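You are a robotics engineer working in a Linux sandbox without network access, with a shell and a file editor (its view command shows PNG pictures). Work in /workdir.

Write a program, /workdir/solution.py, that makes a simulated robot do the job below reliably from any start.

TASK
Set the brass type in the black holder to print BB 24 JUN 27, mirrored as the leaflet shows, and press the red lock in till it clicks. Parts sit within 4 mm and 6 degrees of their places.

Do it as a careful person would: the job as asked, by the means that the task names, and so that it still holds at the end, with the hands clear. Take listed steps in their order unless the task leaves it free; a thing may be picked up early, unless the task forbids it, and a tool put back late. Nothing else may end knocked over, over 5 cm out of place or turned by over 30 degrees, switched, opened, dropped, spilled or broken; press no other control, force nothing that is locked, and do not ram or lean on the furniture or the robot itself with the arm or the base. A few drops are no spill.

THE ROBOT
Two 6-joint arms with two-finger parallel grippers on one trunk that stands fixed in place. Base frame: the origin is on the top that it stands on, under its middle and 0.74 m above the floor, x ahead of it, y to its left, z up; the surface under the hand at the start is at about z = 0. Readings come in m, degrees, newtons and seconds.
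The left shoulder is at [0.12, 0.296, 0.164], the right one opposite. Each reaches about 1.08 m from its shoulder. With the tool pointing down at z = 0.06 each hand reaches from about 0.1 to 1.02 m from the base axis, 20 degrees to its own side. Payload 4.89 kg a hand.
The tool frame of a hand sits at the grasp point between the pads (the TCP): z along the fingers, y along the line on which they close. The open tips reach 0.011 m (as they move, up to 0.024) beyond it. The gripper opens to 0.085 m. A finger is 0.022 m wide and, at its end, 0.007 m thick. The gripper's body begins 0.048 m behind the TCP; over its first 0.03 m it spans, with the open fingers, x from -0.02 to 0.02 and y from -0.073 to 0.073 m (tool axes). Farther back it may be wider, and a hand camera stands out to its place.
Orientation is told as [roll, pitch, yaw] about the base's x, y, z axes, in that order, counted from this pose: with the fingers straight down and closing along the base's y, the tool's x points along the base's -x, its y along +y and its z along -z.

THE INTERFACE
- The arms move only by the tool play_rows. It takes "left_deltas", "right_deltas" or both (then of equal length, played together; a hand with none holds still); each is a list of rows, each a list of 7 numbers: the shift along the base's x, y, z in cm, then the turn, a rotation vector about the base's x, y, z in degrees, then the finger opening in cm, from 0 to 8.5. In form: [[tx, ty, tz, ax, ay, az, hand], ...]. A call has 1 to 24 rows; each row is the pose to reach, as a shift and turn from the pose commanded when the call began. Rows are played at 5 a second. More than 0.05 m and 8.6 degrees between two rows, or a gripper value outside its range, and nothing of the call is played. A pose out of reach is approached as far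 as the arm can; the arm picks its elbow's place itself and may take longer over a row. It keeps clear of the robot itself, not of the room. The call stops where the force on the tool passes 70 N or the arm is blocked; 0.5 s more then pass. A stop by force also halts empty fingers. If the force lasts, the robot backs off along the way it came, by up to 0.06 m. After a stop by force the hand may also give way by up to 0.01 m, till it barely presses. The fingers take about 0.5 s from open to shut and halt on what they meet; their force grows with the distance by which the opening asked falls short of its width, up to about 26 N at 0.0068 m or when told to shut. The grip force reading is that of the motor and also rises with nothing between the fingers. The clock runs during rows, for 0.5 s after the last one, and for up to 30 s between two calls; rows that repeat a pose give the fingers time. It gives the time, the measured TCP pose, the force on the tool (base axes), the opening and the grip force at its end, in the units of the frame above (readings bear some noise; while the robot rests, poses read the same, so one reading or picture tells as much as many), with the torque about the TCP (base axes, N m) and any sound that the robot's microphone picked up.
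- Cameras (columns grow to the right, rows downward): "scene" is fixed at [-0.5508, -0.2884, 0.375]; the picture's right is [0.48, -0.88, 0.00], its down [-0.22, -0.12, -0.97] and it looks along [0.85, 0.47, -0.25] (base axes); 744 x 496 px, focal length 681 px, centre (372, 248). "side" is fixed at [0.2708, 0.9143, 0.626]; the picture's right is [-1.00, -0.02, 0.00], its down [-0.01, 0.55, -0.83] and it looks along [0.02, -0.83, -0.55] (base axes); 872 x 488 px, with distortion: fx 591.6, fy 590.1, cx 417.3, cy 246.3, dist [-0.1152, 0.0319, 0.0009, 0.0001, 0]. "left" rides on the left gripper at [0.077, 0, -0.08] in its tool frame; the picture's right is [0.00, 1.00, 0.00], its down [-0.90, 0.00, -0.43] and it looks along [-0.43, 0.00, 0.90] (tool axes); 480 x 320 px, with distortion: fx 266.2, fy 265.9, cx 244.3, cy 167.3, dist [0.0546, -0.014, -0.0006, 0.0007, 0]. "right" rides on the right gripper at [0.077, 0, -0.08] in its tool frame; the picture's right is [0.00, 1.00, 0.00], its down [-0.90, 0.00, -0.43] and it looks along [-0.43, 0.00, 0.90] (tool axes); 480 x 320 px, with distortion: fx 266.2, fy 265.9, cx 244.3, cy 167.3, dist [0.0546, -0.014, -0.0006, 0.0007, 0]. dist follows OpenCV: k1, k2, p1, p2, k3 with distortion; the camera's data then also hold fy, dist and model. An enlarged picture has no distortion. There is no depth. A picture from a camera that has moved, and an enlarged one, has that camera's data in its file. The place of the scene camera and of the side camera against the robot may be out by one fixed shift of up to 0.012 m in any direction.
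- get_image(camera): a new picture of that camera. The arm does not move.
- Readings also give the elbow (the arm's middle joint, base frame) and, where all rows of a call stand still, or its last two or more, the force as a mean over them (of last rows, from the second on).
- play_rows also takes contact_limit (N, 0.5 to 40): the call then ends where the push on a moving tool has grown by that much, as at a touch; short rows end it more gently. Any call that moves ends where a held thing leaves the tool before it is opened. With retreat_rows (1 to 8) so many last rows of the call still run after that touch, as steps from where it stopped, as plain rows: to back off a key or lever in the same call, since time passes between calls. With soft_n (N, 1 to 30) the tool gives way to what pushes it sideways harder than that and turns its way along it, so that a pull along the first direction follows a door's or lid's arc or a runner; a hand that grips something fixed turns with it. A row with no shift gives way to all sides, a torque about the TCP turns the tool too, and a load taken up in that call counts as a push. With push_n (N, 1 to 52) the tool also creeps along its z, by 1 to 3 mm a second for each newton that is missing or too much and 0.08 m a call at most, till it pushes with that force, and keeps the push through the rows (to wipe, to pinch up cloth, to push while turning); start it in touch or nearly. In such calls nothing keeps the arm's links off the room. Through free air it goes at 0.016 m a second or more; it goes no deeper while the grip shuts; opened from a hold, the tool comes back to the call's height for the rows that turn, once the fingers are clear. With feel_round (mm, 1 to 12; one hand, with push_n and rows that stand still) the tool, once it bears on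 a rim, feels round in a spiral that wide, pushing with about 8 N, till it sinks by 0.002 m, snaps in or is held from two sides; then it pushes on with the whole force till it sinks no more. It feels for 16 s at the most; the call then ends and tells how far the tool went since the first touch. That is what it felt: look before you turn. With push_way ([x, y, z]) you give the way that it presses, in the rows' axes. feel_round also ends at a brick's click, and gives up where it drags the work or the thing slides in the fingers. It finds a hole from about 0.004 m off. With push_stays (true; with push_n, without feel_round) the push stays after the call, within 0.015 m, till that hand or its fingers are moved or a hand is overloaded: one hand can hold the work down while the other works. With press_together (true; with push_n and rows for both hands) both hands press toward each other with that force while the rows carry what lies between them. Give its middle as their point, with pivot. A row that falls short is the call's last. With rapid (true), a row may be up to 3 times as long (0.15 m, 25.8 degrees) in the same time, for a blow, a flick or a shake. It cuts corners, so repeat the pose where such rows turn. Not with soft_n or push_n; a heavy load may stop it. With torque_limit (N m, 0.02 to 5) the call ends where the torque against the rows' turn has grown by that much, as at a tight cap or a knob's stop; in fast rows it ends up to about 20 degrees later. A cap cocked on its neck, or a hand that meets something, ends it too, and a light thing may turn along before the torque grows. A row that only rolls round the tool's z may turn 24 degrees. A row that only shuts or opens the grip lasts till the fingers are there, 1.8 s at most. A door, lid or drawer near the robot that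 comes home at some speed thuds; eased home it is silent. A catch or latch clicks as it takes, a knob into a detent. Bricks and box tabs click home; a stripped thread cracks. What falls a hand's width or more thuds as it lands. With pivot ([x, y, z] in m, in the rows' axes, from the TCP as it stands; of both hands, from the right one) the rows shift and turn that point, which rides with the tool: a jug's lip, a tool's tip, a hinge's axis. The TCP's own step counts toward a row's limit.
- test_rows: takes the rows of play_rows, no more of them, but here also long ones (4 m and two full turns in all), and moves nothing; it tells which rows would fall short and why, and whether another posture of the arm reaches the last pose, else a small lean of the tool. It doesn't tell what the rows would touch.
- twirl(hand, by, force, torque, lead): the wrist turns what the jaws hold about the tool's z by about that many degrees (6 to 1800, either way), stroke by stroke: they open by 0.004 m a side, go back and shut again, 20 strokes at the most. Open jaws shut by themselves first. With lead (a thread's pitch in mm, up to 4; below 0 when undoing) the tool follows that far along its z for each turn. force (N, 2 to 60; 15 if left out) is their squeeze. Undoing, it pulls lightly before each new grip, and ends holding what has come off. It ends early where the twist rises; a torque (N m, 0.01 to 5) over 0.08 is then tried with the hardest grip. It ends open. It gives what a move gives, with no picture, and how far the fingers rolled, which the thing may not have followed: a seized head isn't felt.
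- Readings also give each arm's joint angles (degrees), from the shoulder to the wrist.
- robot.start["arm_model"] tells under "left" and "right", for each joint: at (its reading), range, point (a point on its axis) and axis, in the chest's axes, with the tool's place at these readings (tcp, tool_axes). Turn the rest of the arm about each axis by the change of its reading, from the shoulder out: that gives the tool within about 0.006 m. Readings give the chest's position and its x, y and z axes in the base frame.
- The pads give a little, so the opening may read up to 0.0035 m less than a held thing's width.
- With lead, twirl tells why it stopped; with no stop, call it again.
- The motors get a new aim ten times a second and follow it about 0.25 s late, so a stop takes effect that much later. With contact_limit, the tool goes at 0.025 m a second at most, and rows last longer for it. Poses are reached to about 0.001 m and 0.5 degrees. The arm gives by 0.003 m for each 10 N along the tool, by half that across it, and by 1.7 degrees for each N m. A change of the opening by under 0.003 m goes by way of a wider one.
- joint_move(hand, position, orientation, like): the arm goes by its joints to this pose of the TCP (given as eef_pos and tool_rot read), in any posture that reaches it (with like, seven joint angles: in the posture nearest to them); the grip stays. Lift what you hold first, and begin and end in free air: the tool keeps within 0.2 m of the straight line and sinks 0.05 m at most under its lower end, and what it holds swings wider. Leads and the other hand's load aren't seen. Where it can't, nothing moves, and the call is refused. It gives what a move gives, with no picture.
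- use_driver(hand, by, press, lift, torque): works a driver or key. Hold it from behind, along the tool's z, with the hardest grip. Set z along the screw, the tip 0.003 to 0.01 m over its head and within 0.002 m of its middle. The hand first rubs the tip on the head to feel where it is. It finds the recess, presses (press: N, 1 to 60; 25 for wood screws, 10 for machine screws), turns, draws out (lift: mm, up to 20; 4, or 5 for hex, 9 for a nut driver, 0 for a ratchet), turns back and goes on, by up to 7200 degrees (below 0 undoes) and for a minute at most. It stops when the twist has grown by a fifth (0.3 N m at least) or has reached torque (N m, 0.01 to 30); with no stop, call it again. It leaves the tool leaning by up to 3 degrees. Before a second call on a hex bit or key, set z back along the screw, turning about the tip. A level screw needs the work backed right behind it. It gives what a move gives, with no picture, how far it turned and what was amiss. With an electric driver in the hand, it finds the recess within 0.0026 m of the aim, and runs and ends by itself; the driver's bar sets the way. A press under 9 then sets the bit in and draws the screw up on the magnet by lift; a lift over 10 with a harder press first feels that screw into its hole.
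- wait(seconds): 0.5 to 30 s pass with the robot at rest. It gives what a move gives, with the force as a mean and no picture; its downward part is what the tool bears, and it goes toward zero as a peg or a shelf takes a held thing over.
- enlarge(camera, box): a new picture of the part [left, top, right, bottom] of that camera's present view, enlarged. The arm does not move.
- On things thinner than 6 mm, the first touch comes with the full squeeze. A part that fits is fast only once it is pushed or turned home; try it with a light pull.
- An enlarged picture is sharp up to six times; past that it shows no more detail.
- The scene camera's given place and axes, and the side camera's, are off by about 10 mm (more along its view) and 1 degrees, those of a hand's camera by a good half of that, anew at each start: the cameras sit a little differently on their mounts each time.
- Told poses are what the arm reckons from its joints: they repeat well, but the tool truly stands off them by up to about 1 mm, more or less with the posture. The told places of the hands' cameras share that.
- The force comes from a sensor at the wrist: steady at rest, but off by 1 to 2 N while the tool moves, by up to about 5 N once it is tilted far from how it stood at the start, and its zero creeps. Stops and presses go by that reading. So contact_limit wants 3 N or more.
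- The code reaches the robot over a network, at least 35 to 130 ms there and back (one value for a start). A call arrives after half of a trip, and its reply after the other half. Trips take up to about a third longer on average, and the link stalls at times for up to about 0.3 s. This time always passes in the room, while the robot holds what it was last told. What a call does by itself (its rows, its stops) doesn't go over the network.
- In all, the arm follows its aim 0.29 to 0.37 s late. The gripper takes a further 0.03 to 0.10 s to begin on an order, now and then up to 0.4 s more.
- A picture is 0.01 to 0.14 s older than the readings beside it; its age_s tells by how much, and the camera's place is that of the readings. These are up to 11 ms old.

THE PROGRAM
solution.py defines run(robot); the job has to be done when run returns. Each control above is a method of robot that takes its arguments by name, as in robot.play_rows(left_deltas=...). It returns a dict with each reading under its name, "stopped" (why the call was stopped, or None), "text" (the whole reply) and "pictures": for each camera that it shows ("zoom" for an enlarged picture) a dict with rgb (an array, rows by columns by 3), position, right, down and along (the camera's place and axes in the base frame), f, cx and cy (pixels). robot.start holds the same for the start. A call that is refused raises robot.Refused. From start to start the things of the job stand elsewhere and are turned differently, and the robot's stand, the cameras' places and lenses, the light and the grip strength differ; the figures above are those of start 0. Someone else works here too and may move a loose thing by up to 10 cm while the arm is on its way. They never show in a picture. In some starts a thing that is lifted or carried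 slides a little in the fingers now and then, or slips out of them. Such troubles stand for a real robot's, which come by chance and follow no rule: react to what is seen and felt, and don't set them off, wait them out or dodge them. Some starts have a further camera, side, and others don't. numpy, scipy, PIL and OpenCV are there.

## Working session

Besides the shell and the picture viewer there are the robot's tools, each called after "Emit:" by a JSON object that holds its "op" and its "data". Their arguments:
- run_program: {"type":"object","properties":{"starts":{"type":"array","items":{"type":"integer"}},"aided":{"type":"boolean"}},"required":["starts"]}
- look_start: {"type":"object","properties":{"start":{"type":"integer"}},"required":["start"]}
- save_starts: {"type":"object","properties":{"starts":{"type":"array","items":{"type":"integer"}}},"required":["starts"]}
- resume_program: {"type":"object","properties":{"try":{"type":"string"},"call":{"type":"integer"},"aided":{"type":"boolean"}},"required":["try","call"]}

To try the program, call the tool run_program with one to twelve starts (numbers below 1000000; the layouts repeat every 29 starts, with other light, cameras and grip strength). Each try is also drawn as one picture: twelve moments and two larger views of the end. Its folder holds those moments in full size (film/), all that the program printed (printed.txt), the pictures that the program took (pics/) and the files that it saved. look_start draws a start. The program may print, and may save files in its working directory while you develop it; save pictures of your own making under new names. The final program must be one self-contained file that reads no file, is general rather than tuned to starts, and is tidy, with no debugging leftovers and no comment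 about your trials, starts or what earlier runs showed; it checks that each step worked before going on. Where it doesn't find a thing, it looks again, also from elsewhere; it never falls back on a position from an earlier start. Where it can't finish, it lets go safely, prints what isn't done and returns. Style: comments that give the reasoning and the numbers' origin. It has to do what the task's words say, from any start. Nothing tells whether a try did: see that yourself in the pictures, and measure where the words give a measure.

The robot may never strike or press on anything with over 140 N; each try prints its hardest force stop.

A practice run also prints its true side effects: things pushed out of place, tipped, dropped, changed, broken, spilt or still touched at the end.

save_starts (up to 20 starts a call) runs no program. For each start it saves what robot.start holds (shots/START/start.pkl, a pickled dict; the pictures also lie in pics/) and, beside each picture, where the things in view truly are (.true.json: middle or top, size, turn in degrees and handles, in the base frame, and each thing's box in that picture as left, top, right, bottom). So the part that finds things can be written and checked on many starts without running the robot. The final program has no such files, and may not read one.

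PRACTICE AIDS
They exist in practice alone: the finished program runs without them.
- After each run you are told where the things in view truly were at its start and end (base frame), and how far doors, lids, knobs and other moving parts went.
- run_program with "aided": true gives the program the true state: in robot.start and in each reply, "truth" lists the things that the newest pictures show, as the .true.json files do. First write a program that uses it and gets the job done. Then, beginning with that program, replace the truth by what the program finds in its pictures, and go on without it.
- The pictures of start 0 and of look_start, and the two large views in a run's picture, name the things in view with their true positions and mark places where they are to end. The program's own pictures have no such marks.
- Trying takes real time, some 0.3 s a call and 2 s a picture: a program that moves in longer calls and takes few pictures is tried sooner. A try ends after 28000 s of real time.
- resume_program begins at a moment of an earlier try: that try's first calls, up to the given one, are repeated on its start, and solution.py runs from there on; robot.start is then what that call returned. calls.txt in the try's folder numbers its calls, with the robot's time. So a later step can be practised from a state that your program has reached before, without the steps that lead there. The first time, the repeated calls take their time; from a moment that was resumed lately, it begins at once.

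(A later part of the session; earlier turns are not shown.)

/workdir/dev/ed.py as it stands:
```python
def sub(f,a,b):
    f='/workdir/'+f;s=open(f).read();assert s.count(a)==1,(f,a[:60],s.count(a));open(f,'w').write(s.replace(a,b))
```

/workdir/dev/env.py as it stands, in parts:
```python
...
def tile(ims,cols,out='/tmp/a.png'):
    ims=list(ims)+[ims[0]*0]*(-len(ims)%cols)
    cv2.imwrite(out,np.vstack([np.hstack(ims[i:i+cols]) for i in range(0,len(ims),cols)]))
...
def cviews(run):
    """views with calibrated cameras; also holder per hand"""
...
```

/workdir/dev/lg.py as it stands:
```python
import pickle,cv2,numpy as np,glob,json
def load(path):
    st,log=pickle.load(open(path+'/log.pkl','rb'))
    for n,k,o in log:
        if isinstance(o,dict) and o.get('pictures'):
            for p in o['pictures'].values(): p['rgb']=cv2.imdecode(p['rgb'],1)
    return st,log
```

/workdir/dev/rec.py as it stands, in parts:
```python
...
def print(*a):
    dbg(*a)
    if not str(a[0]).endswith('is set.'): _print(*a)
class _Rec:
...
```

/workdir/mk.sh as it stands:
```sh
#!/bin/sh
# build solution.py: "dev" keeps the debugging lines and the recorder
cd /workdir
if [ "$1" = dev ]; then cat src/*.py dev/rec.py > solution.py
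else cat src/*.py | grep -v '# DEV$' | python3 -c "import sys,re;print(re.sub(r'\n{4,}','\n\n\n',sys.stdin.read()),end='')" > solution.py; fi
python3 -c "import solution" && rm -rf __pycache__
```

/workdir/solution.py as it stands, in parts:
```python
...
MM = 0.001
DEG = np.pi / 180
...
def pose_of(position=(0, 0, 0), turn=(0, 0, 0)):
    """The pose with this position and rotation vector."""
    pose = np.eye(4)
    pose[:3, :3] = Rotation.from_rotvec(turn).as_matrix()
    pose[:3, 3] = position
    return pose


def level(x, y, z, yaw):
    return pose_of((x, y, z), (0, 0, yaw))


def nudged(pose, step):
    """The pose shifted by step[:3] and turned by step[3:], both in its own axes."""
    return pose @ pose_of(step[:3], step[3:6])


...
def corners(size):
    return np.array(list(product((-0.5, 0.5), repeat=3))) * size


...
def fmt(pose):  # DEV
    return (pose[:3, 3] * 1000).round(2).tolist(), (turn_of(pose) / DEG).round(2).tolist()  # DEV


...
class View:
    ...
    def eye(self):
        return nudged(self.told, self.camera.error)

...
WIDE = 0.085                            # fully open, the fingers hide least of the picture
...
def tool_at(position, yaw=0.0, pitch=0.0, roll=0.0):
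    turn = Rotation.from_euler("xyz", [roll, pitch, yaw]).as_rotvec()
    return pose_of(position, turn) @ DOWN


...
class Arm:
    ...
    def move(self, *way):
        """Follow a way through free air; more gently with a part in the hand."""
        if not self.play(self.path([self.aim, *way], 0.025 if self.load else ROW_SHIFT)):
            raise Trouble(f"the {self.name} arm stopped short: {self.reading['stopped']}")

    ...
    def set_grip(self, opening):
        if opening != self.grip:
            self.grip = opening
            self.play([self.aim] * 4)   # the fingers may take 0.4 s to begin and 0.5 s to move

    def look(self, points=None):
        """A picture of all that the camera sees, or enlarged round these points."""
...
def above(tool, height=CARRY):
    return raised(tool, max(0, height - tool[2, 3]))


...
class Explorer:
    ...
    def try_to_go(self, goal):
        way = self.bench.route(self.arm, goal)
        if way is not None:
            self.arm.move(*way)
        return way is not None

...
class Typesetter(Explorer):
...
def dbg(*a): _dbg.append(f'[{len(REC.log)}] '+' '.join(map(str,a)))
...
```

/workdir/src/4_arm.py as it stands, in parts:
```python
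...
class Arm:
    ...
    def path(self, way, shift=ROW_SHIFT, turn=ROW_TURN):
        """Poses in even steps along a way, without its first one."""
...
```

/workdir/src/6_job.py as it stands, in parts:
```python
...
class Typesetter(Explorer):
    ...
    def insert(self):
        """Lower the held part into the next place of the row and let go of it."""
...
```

```bash
cd /workdir; cat src/6_job.py
```

```text
# ---------------------------------------------------------------------------------------
# Getting about and looking
# ---------------------------------------------------------------------------------------

# Poses to search the table from, as x, y to the arm's own side, pitch in degrees. The first
# three take in that arm's half; the others see past the fingers, the leaflet and the mast.
OUTLOOKS = [(0.32, 0.16, 30), (0.38, 0.27, 0), (0.34, 0.02, 5),
            (0.40, 0.36, 32), (0.28, 0.02, 32), (0.52, 0.42, 0), (0.52, 0.22, 10), (0.42, 0.10, 20)]


class Explorer:
    """The two arms as carriers of cameras. One is at work while the other is parked."""

    def __init__(self, robot):
        self.arms = [Arm(robot, "right"), Arm(robot, "left")]
        self.bench = Bench()

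    def try_to_go(self, goal):
        way = self.bench.route(self.arm, goal)
        if way is not None:
            self.arm.move(*way)
        return way is not None

    def go(self, goal):
        if not self.try_to_go(goal):
            raise Trouble(f"there is no clear way for the {self.arm.name} hand")

    def use(self, arm):
        if arm is not self.arm:
            self.go(self.arm.parking)
            self.arm = arm
            if arm.holder is not None:
                self.bench.holder = arm.holder

    def arms_for(self, point):
        """Both arms, the one on the point's side first; near the middle, the one at work."""
        return sorted(self.arms, key=lambda arm: -arm.side * point[1] - 0.2 * (arm is self.arm))

    def prepare(self):
        """Calibrate each hand's camera and let it search its half of the table."""
        for arm in self.arms:
            arm.move(above(arm.aim, HIGH))
        self.arms[1].move(self.arms[1].parking)
        for arm in self.arms:
            self.use(arm)
            self.find_fixtures()
            for x, y, pitch in OUTLOOKS[:3]:
                if self.try_to_go(tool_at((x, y * arm.side, HIGH), 0, pitch * DEG)):
                    self.scan()

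    def find_fixtures(self):
        """Find the holder and the leaflet, and calibrate this hand's camera on the holder."""
        arm, bench = self.arm, self.bench
        for x, y in [(0.30, 0), (0.30, 0.1), (0.24, -0.1), (0.38, -0.1), (0.36, 0.2)]:
            overviews = []
            for pitch in (-15, 12):
                arm.move(above(arm.aim, HIGH), tool_at((x, y * arm.side, HIGH + 0.02), 0, pitch * DEG))
                overviews.append(arm.look())
            holder = find_holder(overviews[-1])
            leaflet = find_leaflet(overviews) if bench.leaflet is None else bench.leaflet
            if holder is None or leaflet is None:
                continue
            bench.holder, bench.leaflet = holder, leaflet
            if self.calibrate_camera():
                # With the camera's true place the same pictures tell the leaflet's better.
                better = find_leaflet(overviews)
                bench.leaflet = leaflet if better is None else better
                dbg("leaflet", fmt(bench.leaflet @ pose_of((0, 0.1015, 0))))  # DEV
                return
        raise Lost("the holder or the leaflet was not found")

    def facing_holder(self, yaw, distance):
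        """A pose in which the holder shows 10 degrees above the picture's middle, clear of the fingers."""
        tool = tool_at((0, 0, 0), yaw)
        eye = tool @ self.arm.camera.mount @ pose_of(turn=(10 * DEG, 0, 0))
        return pose_of(self.bench.holder[:3, 3] - apply(eye, (0, 0, distance))) @ tool

    def calibrate_camera(self):
        """Three yaws tell a camera's shift from the holder's, two distances its tilt."""
        arm, bench = self.arm, self.bench
        plate = apply(bench.holder, outline(PLATE + [[-0.02], [0.02]], PLATE_TOP))
        views, sightings = [], []
        for yaw, distance in [(0, 0.34), (0, 0.22), (80, 0.3), (80, 0.42), (-80, 0.42), (-80, 0.3)]:
            if self.try_to_go(self.facing_holder(yaw * DEG, distance)):
                view = arm.look(plate)
                sighting = find_holder(view, bench.holder)
                if sighting is not None:
                    views.append(view)
                    sightings.append(sighting)
        dbg("calibration views", len(views))  # DEV
        if len(views) < 4:
            return False
        holder, agreement = calibrate(views, sightings)
        dbg("calibrated", arm.name, round(agreement, 2), fmt(holder), fmt(nudged(np.eye(4), arm.camera.error)))  # DEV
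        if agreement < 0.8:
            arm.camera.error = np.zeros(6)
            return False
        bench.holder = arm.holder = holder
        return True

    def scan(self):
        """Note the bare table, and read each patch of brass or red that is not yet known.

        Gives the patches that stay unread, each as whether it is red and its place.
        """
        arm, bench, unread = self.arm, self.bench, []
        wide = arm.look()
        bench.bare |= wide.flatten(bare_table(wide) & (1 - bench.hidden(wide, [])), *MAP)
        for red in (False, True):
            mask = tint(wide, LOCK if red else SLUGS[0])

            def unknown():
                return mask & (1 - widened(wide, bench.explained(wide, bench.parts), 3 * MM))

            while patches := blobs(wide, unknown()):
                points, blob = patches[0]
                spot = points.mean(axis=0)
                # What lies farther off or is larger than this is none of the job's parts.
                if -0.1 < spot[0] < 0.75 and abs(spot[1]) < 0.6 and np.ptp(points, axis=0).max() < 0.2:
                    self.read(np.vstack([points + corner for corner in corners([0.06, 0.06, 0])]), red)
                    unread += [(red, rest.mean(axis=0)) for rest, _ in blobs(wide, unknown() & blob)]
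                mask &= 1 - blob
        dbg("  unread", [(red, (spot[:2] / MM).round().tolist()) for red, spot in unread])  # DEV
        return unread

    def read(self, points, red):
        """Note the upright parts in a picture enlarged round these points."""
        bench, view = self.bench, self.arm.look(points)
        if red:
            hidden = bench.explained(view, [part for part in bench.parts if part.kind != LOCK])
            found = find_lock(view, points.mean(axis=0), hidden, bench.floor)
        else:
            found = find_slugs(view, bench.hidden(view, bench.placed), bench.floor)
        for part in found:
            bench.note(part)
            dbg("  found", part.kind, fmt(part.pose))  # DEV

    def examine(self, spot, red):
        """Look at an unread patch from all round, and note it if it is a missing part."""
        bench, views = self.bench, []
        around = spot + corners([0.09, 0.09, 0.05])
        # The spot lies between the open fingers, 7 cm beyond their tips. With the camera
        # leaning down it is seen at 45 degrees; near the robot only other leans are in reach.
        stances = [(azimuth, -15, 0) for azimuth in range(-150, 180, 60)]
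        stances += product(range(-135, 180, 45), [35], [0, 90, -90, 180])
        for arm in self.arms_for(spot):
            self.use(arm)
            arm.set_grip(WIDE)
            for azimuth, lean, spin in stances:
                tool = (level(*spot, arm.heading(pose_of(spot)) + azimuth * DEG)
                        @ tool_at((0, 0, 0), 0, lean * DEG) @ level(0, 0, 0, spin * DEG)
                        @ pose_of((0.02, 0, -0.08)))
                sight = (tool @ arm.camera.mount)[:3, 3] - spot
                if all(view.sight(spot) @ sight < np.cos(38 * DEG) * np.linalg.norm(sight) for view in views):
                    if self.try_to_go(tool):
                        views.append(arm.look(around))
            if len(views) >= 3:
                break
        if not red:
            for view in views:
                for part in find_slugs(view, bench.hidden(view, bench.parts), bench.floor):
                    bench.note(part)
        hidden = [bench.explained(view, bench.parts) for view in views]
        REC.note("examine", spot, red, len(views), bench.missing, [(p.kind, p.pose) for p in bench.parts], bench.holder, bench.leaflet)  # DEV
        fits = [find_fallen(views, hidden, kind, spot) for kind in bench.missing if (kind == LOCK) == red]
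        if any(fits):
            bench.note(min(filter(None, fits), key=lambda result: result[0])[1])
            dbg("  fallen", bench.loose[-1].kind, fmt(bench.loose[-1].pose), bench.loose[-1].pose[:3, 2].round(2))  # DEV

    def outlooks(self):
        """Take a camera to one place after another: first near where it is, then everywhere."""
        self.arm.set_grip(WIDE)
        here = self.arm.aim[:2, 3]
        for height in (0.22, HIGH):
            yield self.try_to_go(tool_at((*here, height), self.arm.coordinates(self.arm.aim)[3]))
        for places, arm in product((OUTLOOKS[:3], OUTLOOKS[3:]), self.arms_for(here)):
            self.use(arm)
            arm.set_grip(WIDE)
            for x, y, pitch in places:
                yield self.try_to_go(tool_at((x, y * arm.side, HIGH), 0, pitch * DEG))

    def search(self):
        """Find all the missing parts. What was moved or fell may also be in the way."""
        bench, examined = self.bench, []
        dbg("search", bench.missing)  # DEV
        for _ in filter(None, self.outlooks()):
            for red, spot in self.scan():
                wanted = any((kind == LOCK) == red for kind in bench.missing)
                # A second try is made, since the place may have been judged badly from afar.
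                if wanted and sum(np.linalg.norm(spot - other) < 0.03 for other in examined) < 2:
                    examined.append(spot)
                    self.examine(spot, red)
            if not bench.missing:
                return
        raise Lost(f"{' and '.join(bench.missing)} could not be found")

    def see(self, kind, guess, spread=None, reach=8 * MM):
        """A part's pose, from a new picture of where it should be; or None."""
        view = self.arm.look(apply(guess, corners(SIZE[kind] + 2 * reach)))
        return refind(view, kind, guess, lying(guess) if spread is None else spread, reach)


# ---------------------------------------------------------------------------------------
# The job
# ---------------------------------------------------------------------------------------

# The pocket is 4.6 mm longer than the row. Gaps of 0.3 mm leave the lock 2.8 mm to go in.
GAP = 0.3 * MM
PLACES = [sum(SIZE[kind][0] + GAP for kind in ROW[:index + 1]) - SIZE[ROW[index]][0] / 2 - POCKET[0]
          for index in range(len(ROW))]
PLACES[-1] = POCKET[0] - 1.2 * MM - SIZE[LOCK][0] / 2   # the middle of the gap that is left

# Between the pads a part can only slide, and turn about the line on which they close.
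HELD = [5 * MM, MM, 5 * MM, 0.5 * DEG, 8 * DEG, 0.5 * DEG]


class Typesetter(Explorer):
    def __init__(self, robot):
        super().__init__(robot)
        self.blocked = []   # tool poses at which a grip has failed

    @property
    def clicked(self):
        return any(arm.heard_click for arm in self.arms)

    # ----- Taking a part and putting it down -----

    def options(self, arm, part):
        """The grips for which there is room, each with its tool pose; the best first."""
        ranked = []
        for grip in grips(part):
            tool = part.pose @ grip.tool
            room = self.bench.room(arm, [above(tool), tool], grip.opening, part)
            turn = abs(arm.coordinates(tool)[3] - arm.heading(tool))
            failures = sum(np.all(np.less(between(tool, other), (0.01, 10 * DEG))) for other in self.blocked)
            # Saving a regrip counts most, then room, a small lean and a small turn.
            cost = 5 * grip.regrips + 6 * failures - 150 * min(room, 6 * MM) + grip.lean + 0.1 * turn
            if room > MM:
                ranked.append((cost, grip, tool))
        return [option[1:] for option in sorted(ranked, key=lambda option: option[0])]

    def approach(self, part):
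        """Bring a hand above the part, opened for the best grip that is in reach; gives that."""
        for arm in self.arms_for(part.pose[:3, 3]):
            self.use(arm)
            for grip, tool in self.options(arm, part):
                before, arm.grip = arm.grip, grip.opening   # the fingers go there on the way
                way = self.bench.route(arm, above(tool), then=[tool])
                if way is not None:
                    dbg("pick", part.kind, arm.name, grip.regrips, round(grip.lean / DEG), grip.width, len(way))  # DEV
                    arm.move(*way)
                    return grip
                arm.grip = before
        raise Lost(f"{part.kind} is out of reach")

    def confirm(self, part):
        """Look at a loose part again, and forget it if it is gone. Someone may move it."""
        pose = self.see(part.kind, part.pose)
        if pose is None:
            self.bench.loose.remove(part)
            raise Trouble(f"{part.kind} is no longer where it was seen")
        part.pose = pose

    def pick(self, part):
        """Take the part and lift it. Says whether the grip is fit for the pocket."""
        grip = self.approach(part)
        arm = self.arm
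        self.confirm(part)
        arm.move(above(part.pose @ grip.tool))
        arm.feel(part.pose @ grip.tool, 4 * MM)
        self.confirm(part)
        tool = part.pose @ grip.tool
        shift, turn = between(tool, arm.pose)
        dbg("  beside", fmt(inverse(tool) @ arm.pose), "z", (apply(part.pose, corners(SIZE[part.kind]))[:, 2].min() / MM).round(1))  # DEV
        if shift > 5 * MM or turn > 8 * DEG:
            self.blocked.append(tool)
            raise Trouble(f"the fingers did not come down beside {part.kind}")
        if shift > MM:
            arm.feel(tool, MM)
        arm.set_grip(0.0)
        if abs(arm.opening - grip.width) > 3.5 * MM:   # by that much the pads may give
            self.blocked.append(tool)
            raise Trouble(f"the fingers closed on {arm.opening / MM:.0f} mm, not on {part.kind}")
        # The pads square the part and centre it between them.
        offset = (inverse(arm.pose) @ tool)[:3, 3] * [1, 0, 1]
        self.bench.loose.remove(part)
        arm.load = Part(part.kind, pose_of(offset) @ inverse(grip.tool))
        arm.move(above(arm.aim))
        return grip.regrips == 0

    def release(self):
        """Open just clear of the part and rise."""
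        arm = self.arm
        arm.load = None
        arm.set_grip(arm.opening + 8 * MM)
        arm.move(raised(arm.aim, 0.02), above(arm.aim))

    def set_aside(self):
        """Put the held part on the bare table, as upright as can be and turned for its next grip."""
        arm, bench, load = self.arm, self.bench, self.arm.load
        face = face_down(inverse(load.pose))
        height = np.abs(face[2, :3]) @ SIZE[load.kind] / 2
        for spot in bench.free_spots(arm.aim)[:80]:
            poses = [level(*spot[:2], height, yaw) @ face for yaw in np.arange(0, 360, 30) * DEG]
            poses.sort(key=lambda pose: abs(arm.coordinates(pose @ inverse(load.pose))[3]
                                            - arm.coordinates(arm.aim)[3]))
            for pose in poses:
                tool = pose @ inverse(load.pose)
                if bench.room(arm, [above(tool), tool], arm.opening + 8 * MM) < 2 * MM:
                    continue
                grip, again = next(iter(self.options(arm, Part(load.kind, pose))), (None, None))
                if grip is None or grip.regrips > rolls_needed(face):
                    continue
                way = bench.route(arm, above(tool), then=[tool, above(tool), above(again), again])
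                if way is not None:
                    dbg("aside", fmt(pose), len(way))  # DEV
                    arm.move(*way)
                    if arm.feel(raised(tool, 8 * MM), 4 * MM):
                        arm.feel(raised(tool, -5 * MM), MM)
                    dbg("  stands", fmt(inverse(pose) @ arm.pose @ load.pose), arm.force)  # DEV
                    self.release()
                    bench.note(Part(load.kind, pose))
                    return
        raise Lost(f"there is no free place to put {load.kind} down")

    # ----- Setting a part -----

    def seat(self, index, holder):
        return holder @ pose_of((PLACES[index], 0, FLOOR + SIZE[ROW[index]][2] / 2))

    def sits(self, part, index):
        """Whether a part is in that place, to well within the 4 mm and 6 degrees allowed."""
        seat = self.seat(index, self.bench.holder)
        turns = (0, np.pi) if part.kind == LOCK else (0,)   # the lock is the same both ways round
        shift, turn = min((between(seat, part.pose @ level(0, 0, 0, turn)) for turn in turns),
                          key=lambda miss: miss[1])
        return part.kind == ROW[index] and shift < 3.2 * MM and turn < 4.5 * DEG

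    def measure(self):
        """Look at the held part and at the holder from one pose; gives the holder's pose.

        The arm's and the camera's own errors are then the same in both, and drop out.
        """
        arm, bench, load = self.arm, self.bench, self.arm.load
        held = Part(load.kind, self.see(load.kind, arm.pose @ load.pose, HELD, 10 * MM))
        if held.pose is None:
            raise Trouble(f"{load.kind} is not seen in the fingers as it was taken")
        load.pose = inverse(arm.pose) @ held.pose
        view = arm.look(apply(bench.holder, outline(PLATE, PLATE_TOP)))
        REC.note("holder", bench.holder, bench.leaflet, [(p.kind, p.pose) for p in bench.parts + [held]])  # DEV
        holder, agreement = fit(view, bench.holder, holder_edges, [MM, MM, 0.3 * MM, 1e-3, 1e-3, 3e-3],
                                [2 * MM, 1.2 * MM, 0.8 * MM], bench.hidden(view, bench.parts + [held]))
        dbg("  holder", round(agreement, 2), fmt(inverse(bench.holder) @ holder), "held", fmt(load.pose @ DOWN))  # DEV
        return holder if agreement > 0.5 else bench.holder

    def insert(self):
        """Lower the held part into the next place of the row and let go of it."""
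        arm, bench, load, index = self.arm, self.bench, self.arm.load, len(self.bench.placed)
        # A slug goes in 2 mm clear of the one before and is slid up to it on the floor.
        lead = 0 if load.kind == LOCK else 2 * MM
        for along, across in np.array([(0, 0), (0.4, 0.5), (-0.4, -0.5), (-0.8, 1), (0.8, -1)]) * MM:
            self.go(above(self.seat(index, bench.holder) @ inverse(load.pose)))
            seat = self.seat(index, self.measure())
            home = seat @ inverse(load.pose)
            entry = seat @ pose_of((lead + along, across, 0)) @ inverse(load.pose)
            if bench.room(arm, [above(entry), entry], arm.opening, *bench.placed[-1:]) < 0:
                raise Trouble(f"{load.kind} has slid too far in the fingers")
            arm.move(above(entry))
            if arm.feel(raised(entry, RIM - FLOOR + 3 * MM), 4 * MM):
                dbg("  over", fmt(inverse(raised(seat, 0.013)) @ arm.pose @ load.pose))  # DEV
                arm.feel(raised(entry, -2 * MM), 1.2 * MM)
            dbg("  down", fmt(inverse(seat) @ arm.pose @ load.pose), arm.force, bool(arm.reading["stopped"]))  # DEV
            if (arm.pose - entry)[2, 3] < 4 * MM or self.clicked:   # on the rim it would be 10 mm
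                break
        else:
            raise Trouble(f"{load.kind} does not go into the pocket")
        if load.kind == LOCK:
            self.press_lock()
        else:
            arm.feel(raised(home, (arm.aim - home)[2, 3]), 0.8 * MM, force=6)
            dbg("  slid", fmt(inverse(seat) @ arm.pose @ load.pose), arm.force, bool(arm.reading["stopped"]))  # DEV
        self.release()
        pose = self.see(load.kind, seat)
        if pose is None:
            raise Trouble(f"{load.kind} is not seen in its place")
        bench.note(Part(load.kind, pose))

    def press_lock(self):
        """Press harder step by step till the catch is heard."""
        for force in (10, 20, 30):
            if not self.clicked:   # the arm gives by 0.3 mm a newton
                self.arm.feel(raised(self.arm.aim, -0.4 * MM * force), MM, force)
        if not self.clicked:
            raise Trouble("the lock did not click")

    def check_row(self):
        """Look over the row. From the first part that is out of place on, it counts as loose."""
        bench = self.bench
        self.arm.set_grip(WIDE)
        self.go(self.facing_holder(yaw_of(bench.holder) + np.pi / 2, 0.22))
        row, bench.placed = bench.placed, []
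        for index, part in enumerate(row):
            part.pose = self.see(part.kind, self.seat(index, bench.holder))
            if part.pose is None:
                continue
            in_order = index == len(bench.placed) and self.sits(part, index)
            (bench.placed if in_order else bench.loose).append(part)
        return len(bench.placed) == len(row)

    # ----- The whole -----

    def come_clear(self):
        """After trouble: rise with an empty hand; what it still holds is put on the table."""
        arm = self.arm
        if not arm.load and arm.grip == 0 and arm.opening > 5 * MM:
            arm.set_grip(arm.opening + 8 * MM)
        arm.move(above(arm.aim))
        if arm.load:
            self.set_aside()

    def advance(self):
        """Do what comes next for the first free place of the row."""
        bench, index = self.bench, len(self.bench.placed)
        strays = sorted((part for part in bench.loose if bench.in_holder(part.pose[:3, 3]) is not None),
                        key=lambda part: bench.in_holder(part.pose[:3, 3]))
        if strays and self.sits(strays[0], index) and (ROW[index] != LOCK or self.clicked):
            bench.loose.remove(strays[0])
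            bench.placed.append(strays[0])
            print(f"{ROW[index]} is set.")
            dbg("  at", fmt(inverse(self.seat(index, bench.holder)) @ strays[0].pose), REC.t)  # DEV
        elif strays:   # the holder is cleared from the open end, where the fingers have room
            if self.pick(strays[-1]) and [part.kind for part in strays] == [ROW[index]]:
                self.insert()
            else:
                self.set_aside()
        elif ROW[index] != LOCK or self.check_row():   # once locked, nothing can be put right
            part = min((part for part in bench.loose if part.kind == ROW[index]),
                       key=lambda part: between(part.pose, self.arm.aim)[0])
            if self.pick(part):
                self.insert()
            else:
                self.set_aside()

    def set_row(self):
        bench, troubled = self.bench, False
        for _ in range(60):   # a row takes 14 steps, and a fallen part up to five more
            try:
                if troubled:
                    self.come_clear()
                if self.clicked and not any(part.kind == LOCK for part in bench.loose):
                    return
                if bench.missing:
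                    self.search()
                    if bench.placed:   # what fell may have struck the row
                        self.check_row()
                troubled = False
                if not bench.missing:
                    self.advance()
            except Trouble as trouble:
                print(f"Trying again: {trouble}.")
                troubled = True
        raise Lost("too many steps have failed")

    def do(self):
        self.prepare()
        self.set_row()
        print("check", self.check_row(), len(self.bench.placed))
        self.go(self.arm.parking)


def run(robot):
    Typesetter(robot).do()
```

```bash
cd /workdir; for f in rec env exp1 calls show rf ed; do echo "### $f"; cat dev/$f.py; done
```

```text
### rec


# ---- development only: record all calls ----
import pickle as _pk, time as _tm, traceback as _tb
_dbg=[]; _print=print
def dbg(*a): _dbg.append(f'[{len(REC.log)}] '+' '.join(map(str,a)))
def print(*a):
    dbg(*a)
    if not str(a[0]).endswith('is set.'): _print(*a)
class _Rec:
    def __init__(s, r): s._r=r; s.start=r.start; s.Refused=r.Refused; s.log=[]; s.notes=[]; s.t=0.
    def note(s,*a): s.notes.append((len(s.log),)+a)
    def __getattr__(s, n):
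        f=getattr(s._r,n)
        def g(**k):
            try: out=f(**k)
            except s._r.Refused as e:
                print('REFUSED',n,e); s.log.append((n,k,('refused',str(e)))); raise
            o=dict(out)
            if o.get('pictures'):
                o['pictures']={c:dict(p,rgb=cv2.imencode('.png',p['rgb'])[1]) for c,p in o['pictures'].items()}
            s.log.append((n,k,o)); s.t=out.get('time',s.t)
            if n=='play_rows' and 'heard' in out['text']: dbg([l for l in out['text'].split('\n') if 'heard' in l])
            return out
        return g
_run=run
def run(robot):
    global REC
    REC=r=_Rec(robot); t=_tm.process_time()
    try: _run(r)
    except Exception: dbg(_tb.format_exc()); _print(_tb.format_exc()[-260:])
    finally:
        st=dict(r.start); st['pictures']={k:v for k,v in st['pictures'].items() if k in('left','right')}
        open('dev.txt','w').write('\n'.join(_dbg)+'\n')
        _pk.dump(r.notes,open('notes.pkl','wb'))
        _pk.dump((st,r.log),open('log.pkl','wb')); print('calls',len(r.log),'cpu',round(_tm.process_time()-t,1),'time',r.t)
### env
import sys,glob,pickle,time
sys.path.insert(0,'/workdir/dev');sys.path.insert(0,'/workdir')
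exec(''.join(open(f).read() for f in sorted(glob.glob('/workdir/src/*.py'))))
from lg import load
dbg=lambda *a:None
class REC:
    note=lambda *a:None
short={'best before':'BB','four':'4','seven':'7','two':'2','three':'3','five':'5','june':'JUN','july':'JUL','january':'JAN','type lock':'lock'}
def nm(t):
    n=t['name'].replace(' type slug','').replace('figure ','');return short.get(n,n)
def views(path):
    st,log=load(path);last=st
    tool=lambda r,h:tool_at(r[h+'_eef_pos'],*(np.array(r[h+'_tool_rot'])*DEG)[::-1])
    cams={h:Camera(st['pictures'][h],tool(st,h)) for h in('left','right')};V=[]
    for i,(n,k,o) in enumerate(log):
        if not isinstance(o,dict):continue
        if 'left_opening' in o:last=o
        if n=='enlarge':
            h=k['camera'];p=o['pictures']['zoom'];wide=k['box'][2]-k['box'][0]>479
            if wide:cams[h].learn_colour_cast(p['rgb'])
            v=View(p,cams[h],last[h+'_opening']);v.hand=h;v.truth=o.get('truth');v.call=i+1;v.wide=wide;V.append(v)
    return V
def tile(ims,cols,out='/tmp/a.png'):
    ims=list(ims)+[ims[0]*0]*(-len(ims)%cols)
    cv2.imwrite(out,np.vstack([np.hstack(ims[i:i+cols]) for i in range(0,len(ims),cols)]))
def things(v):
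    T=v.truth;return T['things'] if isinstance(T,dict) else T
def alltruth(V):
    return list({(t['name'],tuple(t['centre'])):t for v in V for t in things(v)}.values())
import re,ast
def cviews(run):
    """views with calibrated cameras; also holder per hand"""
    path='/workdir/runs/'+run;V=views(path);H={}
    for l in open(path+'/dev.txt'):
        m=re.match(r'\[\d+\] calibrated (\w+) [\d.]+ (\(.*?\)) (\(.*\))',l)
        if m:
            h,e=ast.literal_eval(m[2]),ast.literal_eval(m[3]);H[m[1]]=pose_of(np.array(h[0])*MM,np.array(h[1])*DEG)
            for v in V:
                if v.hand==m[1]:v.camera.error=np.r_[np.array(e[0])*MM,np.array(e[1])*DEG]
    return {v.call:v for v in V},H
def draw(v,pose,model,im=None,col=(0,255,0),S=2):
    if im is None: im=cv2.resize(v.rgb[...,::-1],None,fx=S,fy=S,interpolation=cv2.INTER_CUBIC)
    e=model(apply(inverse(pose),v.eye[:3,3]))
    for p in v.project(apply(pose,e[:,:3])): cv2.circle(im,tuple(((p+.5)*S-.5).round().astype(int).tolist()),1,col,-1)
    return im
### exp1
def _exp(robot):
    global face_down
    j=Typesetter(robot);j.prepare();b=j.bench
    if b.missing:j.search()
    for kind,target in ((LOCK,FACES[2]),('4',FACES[2]),('BB',FACES[1])):
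        while True:
            try:
                j.pick(next(p for p in b.loose if p.kind==kind));j.set_aside();part=b.loose[-1];break
            except Trouble as t: print(t);j.come_clear();j.search()
        opt,fd,rn=j.options,face_down,rolls_needed
        j.options=lambda arm,p:[(g,t) for g,t in opt(arm,p) if p is not part or (abs(g.lean-45*DEG)<.01 and (target@g.tool)[2,2]<-.6)]
        j.pick(part)
        face_down=lambda tool:target if np.allclose(tool,inverse(j.arm.load.pose)) else fd(tool)
        j.set_aside();face_down=fd;j.options=opt
        dbg('true',kind,fmt(b.loose[-1].pose),b.loose[-1].pose[:3,2].round(2))
    b.loose=[p for p in b.loose if is_upright(p.pose)]
    j.set_row();print('check',j.check_row())
_run=_exp
### calls
import sys;sys.path.insert(0,'/workdir/dev')
from lg import load
import numpy as np
st,log=load(sys.argv[1]);a,b=int(sys.argv[2]),int(sys.argv[3])
for i,(n,k,o) in enumerate(log):
    if not a<=i+1<=b:continue
    if not isinstance(o,dict):print(i+1,n,o);continue
    if n=='play_rows':
        h='left' if 'left_deltas' in k else 'right';r=k[h+'_deltas']
        print(i+1,'play',h[0],len(r),np.round(r[-1],1).tolist(),{x:y for x,y in k.items() if 'deltas' not in x},'->',o[h+'_eef_pos'],o[h+'_tool_rot'],o[h+'_opening'],o[h+'_wrist_force'],'t',o['time'],(o['stopped'] or '')[:70],[l for l in o['text'].split('\n') if 'heard' in l] or '')
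    elif n=='enlarge':print(i+1,n,k['camera'],np.round(k['box']).tolist())
    elif n=='test_rows':print(i+1,n,o['text'][:int(sys.argv[4]) if len(sys.argv)>4 else 60].replace('\n',' '))
    else:print(i+1,n,k)
### show
from env import *
ims=[]
for a in sys.argv[2:]:
    r,c=a.split(':');V={v.call:v for v in views('/workdir/runs/'+r)}
    for k in c.split(','):
        im=V[int(k)].rgb[...,::-1].copy();cv2.putText(im,r[4:]+':'+k,(4,14),0,.45,(255,0,0),1);ims.append(im)
tile(ims,int(sys.argv[1]))
### rf
import env
from env import *
ims=[];env.dbg=lambda *a:print(*a)
for a in sys.argv[2:]:
    r,c=a.split(':');V,H=cviews(r);N=pickle.load(open(f'/workdir/runs/{r}/notes.pkl','rb'))
    for k in map(int,c.split(',')):
        n=[n for n in N if n[0]==k and n[1]=='refind'][0];v=V[k]
        kind,guess,spread,reach=n[2:]
        keep=[];fp=env.fit_part
        def spy(*a):
            keep.append(fp(*a));return keep[-1]
        env.fit_part=spy;refind(v,kind,guess,spread,reach);env.fit_part=fp
        ims.append(draw(v,keep[0][0] if keep else guess,partial(part_edges,kind),S=1.3))
tile(ims,int(sys.argv[1]))
### ed
def sub(f,a,b):
    f='/workdir/'+f;s=open(f).read();assert s.count(a)==1,(f,a[:60],s.count(a));open(f,'w').write(s.replace(a,b))
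```

View /workdir/start0/pics/000_right.png

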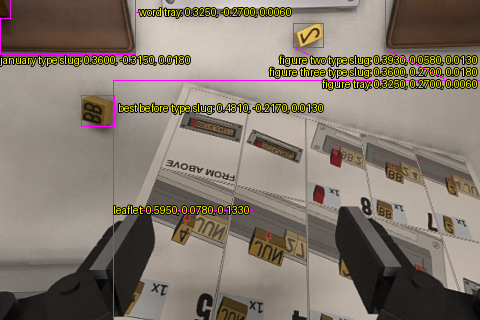

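```bash
cd /workdir; python3 - <<'E'
import sys;sys.path.insert(0,'dev')
from ed import sub
sub('dev/rec.py',"""    REC=r=_Rec(robot); t=_tm.process_time()
""","""    REC=r=_Rec(robot); t=_tm.process_time()
    if 'arm_model' not in r.start:
        r.start=dict(r.start,arm_model={h:{'point':[[0.06,y,0]]} for h,y in (('left',.42),('right',-.42))},
                     pictures={h:robot.get_image(camera=h)['pictures'][h] for h in ('left','right')})
""")
E
cat runs/019_start5/dev.txt | tail -40; cat runs/019_start5/calls.txt | sed -n 120,135p | cut -c1-200; python3 - <<'E'
import pickle
s=pickle.load(open('/workdir/shots/0/start.pkl','rb'))
print(s['arm_model']['left']['point'][0], s['arm_model']['right']['point'][0])
E
```

```text
[70] calibration views 6
[70] calibrated left 1.0 ([326.44, 48.57, 0.0], [-0.0, -0.0, -90.25]) ([2.09, -2.99, 2.84], [-0.04, -0.24, -0.24])
[70] leaflet ([605.87, 65.54, 0.0], [-0.0, -0.0, -97.42])
[74]   found 5 ([292.2, 380.71, 20.71], [0.05, -0.05, -88.13])
[75]   unread [(False, [359.0, 313.0])]
[79]   found 3 ([361.05, 318.25, 21.03], [-0.25, -0.34, -91.71])
[79]   unread []
[82]   unread []
[83] pick lock left 0 0 0.028 3
[85]   refind lock 0.95 0.78 ([-1.45, -4.26, 3.74], [0.1, 0.33, 0.47])
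[88]   refind lock 0.9 0.81 ([-0.76, 0.2, -0.8], [0.09, -0.29, -0.16])
[88]   beside ([1.39, -0.09, -0.8], [0.17, -0.34, -0.33]) z -0.6
[92] aside ([240.0, 60.0, 17.0], [0.0, 0.0, 60.0]) 3
[95]   stands ([0.04, 0.2, -0.09], [0.1, 0.1, -0.1]) [0.1 0.  0.5]
[98] pick lock left 1 45 0.028 3
[100]   refind lock 0.94 1.0 ([0.89, -0.78, 0.24], [0.05, -2.05, -0.62])
[103]   refind lock 0.91 0.4 ([0.35, 0.3, -2.32], [0.02, -0.63, -0.2])
[103]   beside ([1.87, 0.59, -1.63], [0.38, -0.88, -0.28]) z -2.5
[125] aside ([240.0, 60.0, 10.0], [-110.4, 29.58, 110.4]) 3
[128]   stands ([-0.99, 0.24, 0.05], [0.26, -0.2, -0.14]) [-1.4 -0.5  3.2]
[130] true lock ([240.0, 60.0, 10.0], [-110.4, 29.58, 110.4]) [-0.87  0.5   0.  ]
[131] pick 4 left 0 0 0.028 3
[133]   refind 4 0.92 0.98 ([-2.41, 2.88, 2.66], [-0.28, -0.02, -0.35])
[136]   refind 4 0.87 0.95 ([-0.07, -0.01, -0.57], [-0.07, 0.13, -0.05])
[136]   beside ([-0.1, -0.21, -0.45], [-0.01, -0.01, 0.1]) z 0.2
[139] aside ([400.0, 40.0, 13.0], [0.0, 0.0, 150.0]) 3
[142]   stands ([-0.23, 0.16, 0.25], [-0.1, 0.1, -0.1]) [-0.5  0.   0.2]
[146] Traceback (most recent call last):
  File "solution.py", line 1674, in run
    try: _run(r)
         ~~~~^^^
  File "solution.py", line 1692, in _exp
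    j.pick(part)
    ~~~~~~^^^^^^
  File "solution.py", line 1438, in pick
    grip = self.approach(part)
  File "solution.py", line 1426, in approach
    raise Lost(f"{part.kind} is out of reach")
<run_path>.Lost: 4 is out of reach

120 111.5 s test_rows
121 111.6 s test_rows
122 111.7 s test_rows
123 111.8 s test_rows
124 111.9 s test_rows
125 112.2 s test_rows
126 116.5 s play_rows
127 120.2 s play_rows
128 122.8 s play_rows
129 124.5 s play_rows
130 125.8 s play_rows
131 126.0 s test_rows
132 128.1 s play_rows
133 128.2 s enlarge
134 129.2 s play_rows
135 132.9 s play_rows
[0.06, 0.42, 0.0] [0.06, -0.42, 0.0]
```

```bash
cd /workdir; cat > dev/exp2.py <<'E'
def _exp(robot):
    j=Typesetter(robot);b=j.bench;a=j.arm=j.arms[1]
    b.holder=level(.32644,.04857,0,-90.25*DEG);b.leaflet=level(.60587,.06554,0,-97.42*DEG)@pose_of((0,-.1015,0))
    a.camera.error=np.r_[np.array([2.09,-2.99,2.84])*MM,np.array([-0.04,-0.24,-0.24])*DEG]
    dbg("calibrated", a.name, 1.0, fmt(b.holder), fmt(nudged(np.eye(4), a.camera.error)))
    a.grip=0.05;a.set_grip(WIDE);a.move(above(a.aim,.2));a.look()
    spot=np.array([.238,.061,.01])
    for az,lean in ((-30,-15),(-30,-35),(0,-30),(60,-15),(60,-35),(-120,-15),(150,-15),(150,-35),(-30,25)):
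        tool=level(*spot,az*DEG)@tool_at((0,0,0),0,lean*DEG)@pose_of((0.02,0,-0.07))
        for sp in (0,):
            ok=j.try_to_go(tool);dbg(az,lean,ok)
            if ok:a.look(spot+corners([.04,.04,.03]))
_run=_exp
E
./mk.sh dev; cat dev/exp2.py >> solution.py
```

```text
(no output)
```

Emit:
{"op": "resume_program", "data": {"try": "019_start5", "call": 130}}

```text
start 5: the program ran to its end; ended at 126 s after 0 calls; force stops 0; side effects: none; picture: runs/021_start5/film.png
truly, at the start (base frame, m): figure seven type slug middle [0.149, -0.048, 0.013], turned -86.0 degrees; figure two type slug middle [0.209, 0.01, 0.013], turned -175.0 degrees; june type slug middle [0.165, -0.182, 0.013], turned 135.0 degrees; figure four type slug middle [0.437, 0.077, 0.013], turned 153.0 degrees; figure two type slug middle [0.434, -0.029, 0.013], turned 80.0 degrees; best before type slug middle [0.445, -0.175, 0.013], turned 133.0 degrees; type lock middle [0.14, 0.072, 0.017], turned 63.0 degrees; leaflet middle [0.602, 0.068, 0.133], turned -97.0 degrees; january type slug middle [0.36, -0.265, 0.018], turned -87.0 degrees; word tray middle [0.325, -0.22, 0.006], turned -90.0 degrees; figure three type slug middle [0.36, 0.32, 0.018], turned -92.0 degrees; july type slug middle [0.29, -0.175, 0.018], turned -88.0 degrees; figure tray middle [0.325, 0.32, 0.006], turned -90.0 degrees
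truly, at the end (base frame, m): figure two type slug middle [0.209, 0.01, 0.013], turned -175.0 degrees; figure four type slug middle [0.437, 0.077, 0.013], turned 153.0 degrees; figure two type slug middle [0.434, -0.029, 0.013], turned 80.0 degrees; best before type slug middle [0.445, -0.175, 0.013], turned 133.0 degrees; type lock middle [0.238, 0.061, 0.01], turned 150.0 degrees; july type slug middle [0.29, -0.175, 0.018], turned -88.0 degrees; figure tray middle [0.325, 0.32, 0.006], turned -90.0 degrees; figure three type slug middle [0.36, 0.32, 0.018], turned -92.0 degrees; word tray middle [0.325, -0.22, 0.006], turned -90.0 degrees; figure five type slug middle [0.29, 0.385, 0.018], turned -88.0 degrees; january type slug middle [0.36, -0.265, 0.018], turned -87.0 degrees; leaflet middle [0.602, 0.068, 0.133], turned -97.0 degrees
m(robot, "right"), Arm(robot, "left")]
                 ~~~^^^^^^^^^^^^^^^^
  File "solution.py", line 871, in __init__
    self.camera = Camera(robot.start["pictures"][name], self.pose)
                         ~~~~~~~~~~~~~~~~~~~~~~~^^^^^^
KeyError: 'right'

calls 0 cpu 0.0 time 0.0
```

```bash
cd /workdir; python3 - <<'E'
import sys;sys.path.insert(0,'dev')
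from ed import sub
sub('dev/rec.py',"if 'arm_model' not in r.start:","if not {'left','right'}<=set(r.start.get('pictures') or ()):")
E
./mk.sh dev; cat dev/exp2.py >> solution.py
```

```text
(no output)
```

Emit:
{"op": "resume_program", "data": {"try": "019_start5", "call": 130}}

```text
start 5: the program ran to its end; ended at 152 s after 30 calls; force stops 0; side effects: none; picture: runs/022_start5/film.png
truly, at the start (base frame, m): figure seven type slug middle [0.149, -0.048, 0.013], turned -86.0 degrees; figure two type slug middle [0.209, 0.01, 0.013], turned -175.0 degrees; june type slug middle [0.165, -0.182, 0.013], turned 135.0 degrees; figure four type slug middle [0.437, 0.077, 0.013], turned 153.0 degrees; figure two type slug middle [0.434, -0.029, 0.013], turned 80.0 degrees; best before type slug middle [0.445, -0.175, 0.013], turned 133.0 degrees; type lock middle [0.14, 0.072, 0.017], turned 63.0 degrees; leaflet middle [0.602, 0.068, 0.133], turned -97.0 degrees; january type slug middle [0.36, -0.265, 0.018], turned -87.0 degrees; word tray middle [0.325, -0.22, 0.006], turned -90.0 degrees; figure three type slug middle [0.36, 0.32, 0.018], turned -92.0 degrees; july type slug middle [0.29, -0.175, 0.018], turned -88.0 degrees; figure tray middle [0.325, 0.32, 0.006], turned -90.0 degrees
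truly, at the end (base frame, m): figure seven type slug middle [0.149, -0.048, 0.013], turned -86.0 degrees; figure two type slug middle [0.209, 0.01, 0.013], turned -175.0 degrees; june type slug middle [0.165, -0.182, 0.013], turned 135.0 degrees; figure four type slug middle [0.437, 0.077, 0.013], turned 153.0 degrees; figure two type slug middle [0.434, -0.029, 0.013], turned 80.0 degrees; best before type slug middle [0.445, -0.175, 0.013], turned 133.0 degrees; type lock middle [0.238, 0.061, 0.01], turned 150.0 degrees; july type slug middle [0.29, -0.175, 0.018], turned -88.0 degrees; figure tray middle [0.325, 0.32, 0.006], turned -90.0 degrees; figure three type slug middle [0.36, 0.32, 0.018], turned -92.0 degrees; word tray middle [0.325, -0.22, 0.006], turned -90.0 degrees; figure five type slug middle [0.29, 0.385, 0.018], turned -88.0 degrees; leaflet middle [0.602, 0.068, 0.133], turned -97.0 degrees; january type slug middle [0.36, -0.265, 0.018], turned -87.0 degrees
calls 28 cpu 0.3 time 151.4
```

```bash
cd /workdir/dev; cat ../runs/022_start5/dev.txt; cat > c9.py <<'E'
from env import *
V,H=cviews('022_start5')
pose=level(.238,.061,.01,0)@pose_of(turn=np.array([-110.4, 29.58, 110.4])*DEG)
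ims=[]
for k,v in V.items():
    if v.wide: continue
    ims.append(v.rgb[...,::-1].copy())
tile(ims,3)
E
python3 c9.py
```

```text
[0] calibrated left 1.0 ([326.44, 48.57, 0.0], [-0.0, -0.0, -90.25]) ([2.09, -2.99, 2.84], [-0.04, -0.24, -0.24])
[5] -30 -15 True
[15] -30 -35 False
[15] 0 -30 False
[17] 60 -15 True
[20] 60 -35 True
[24] -120 -15 True
[25] 150 -15 False
[25] 150 -35 False
[27] -30 25 True
```

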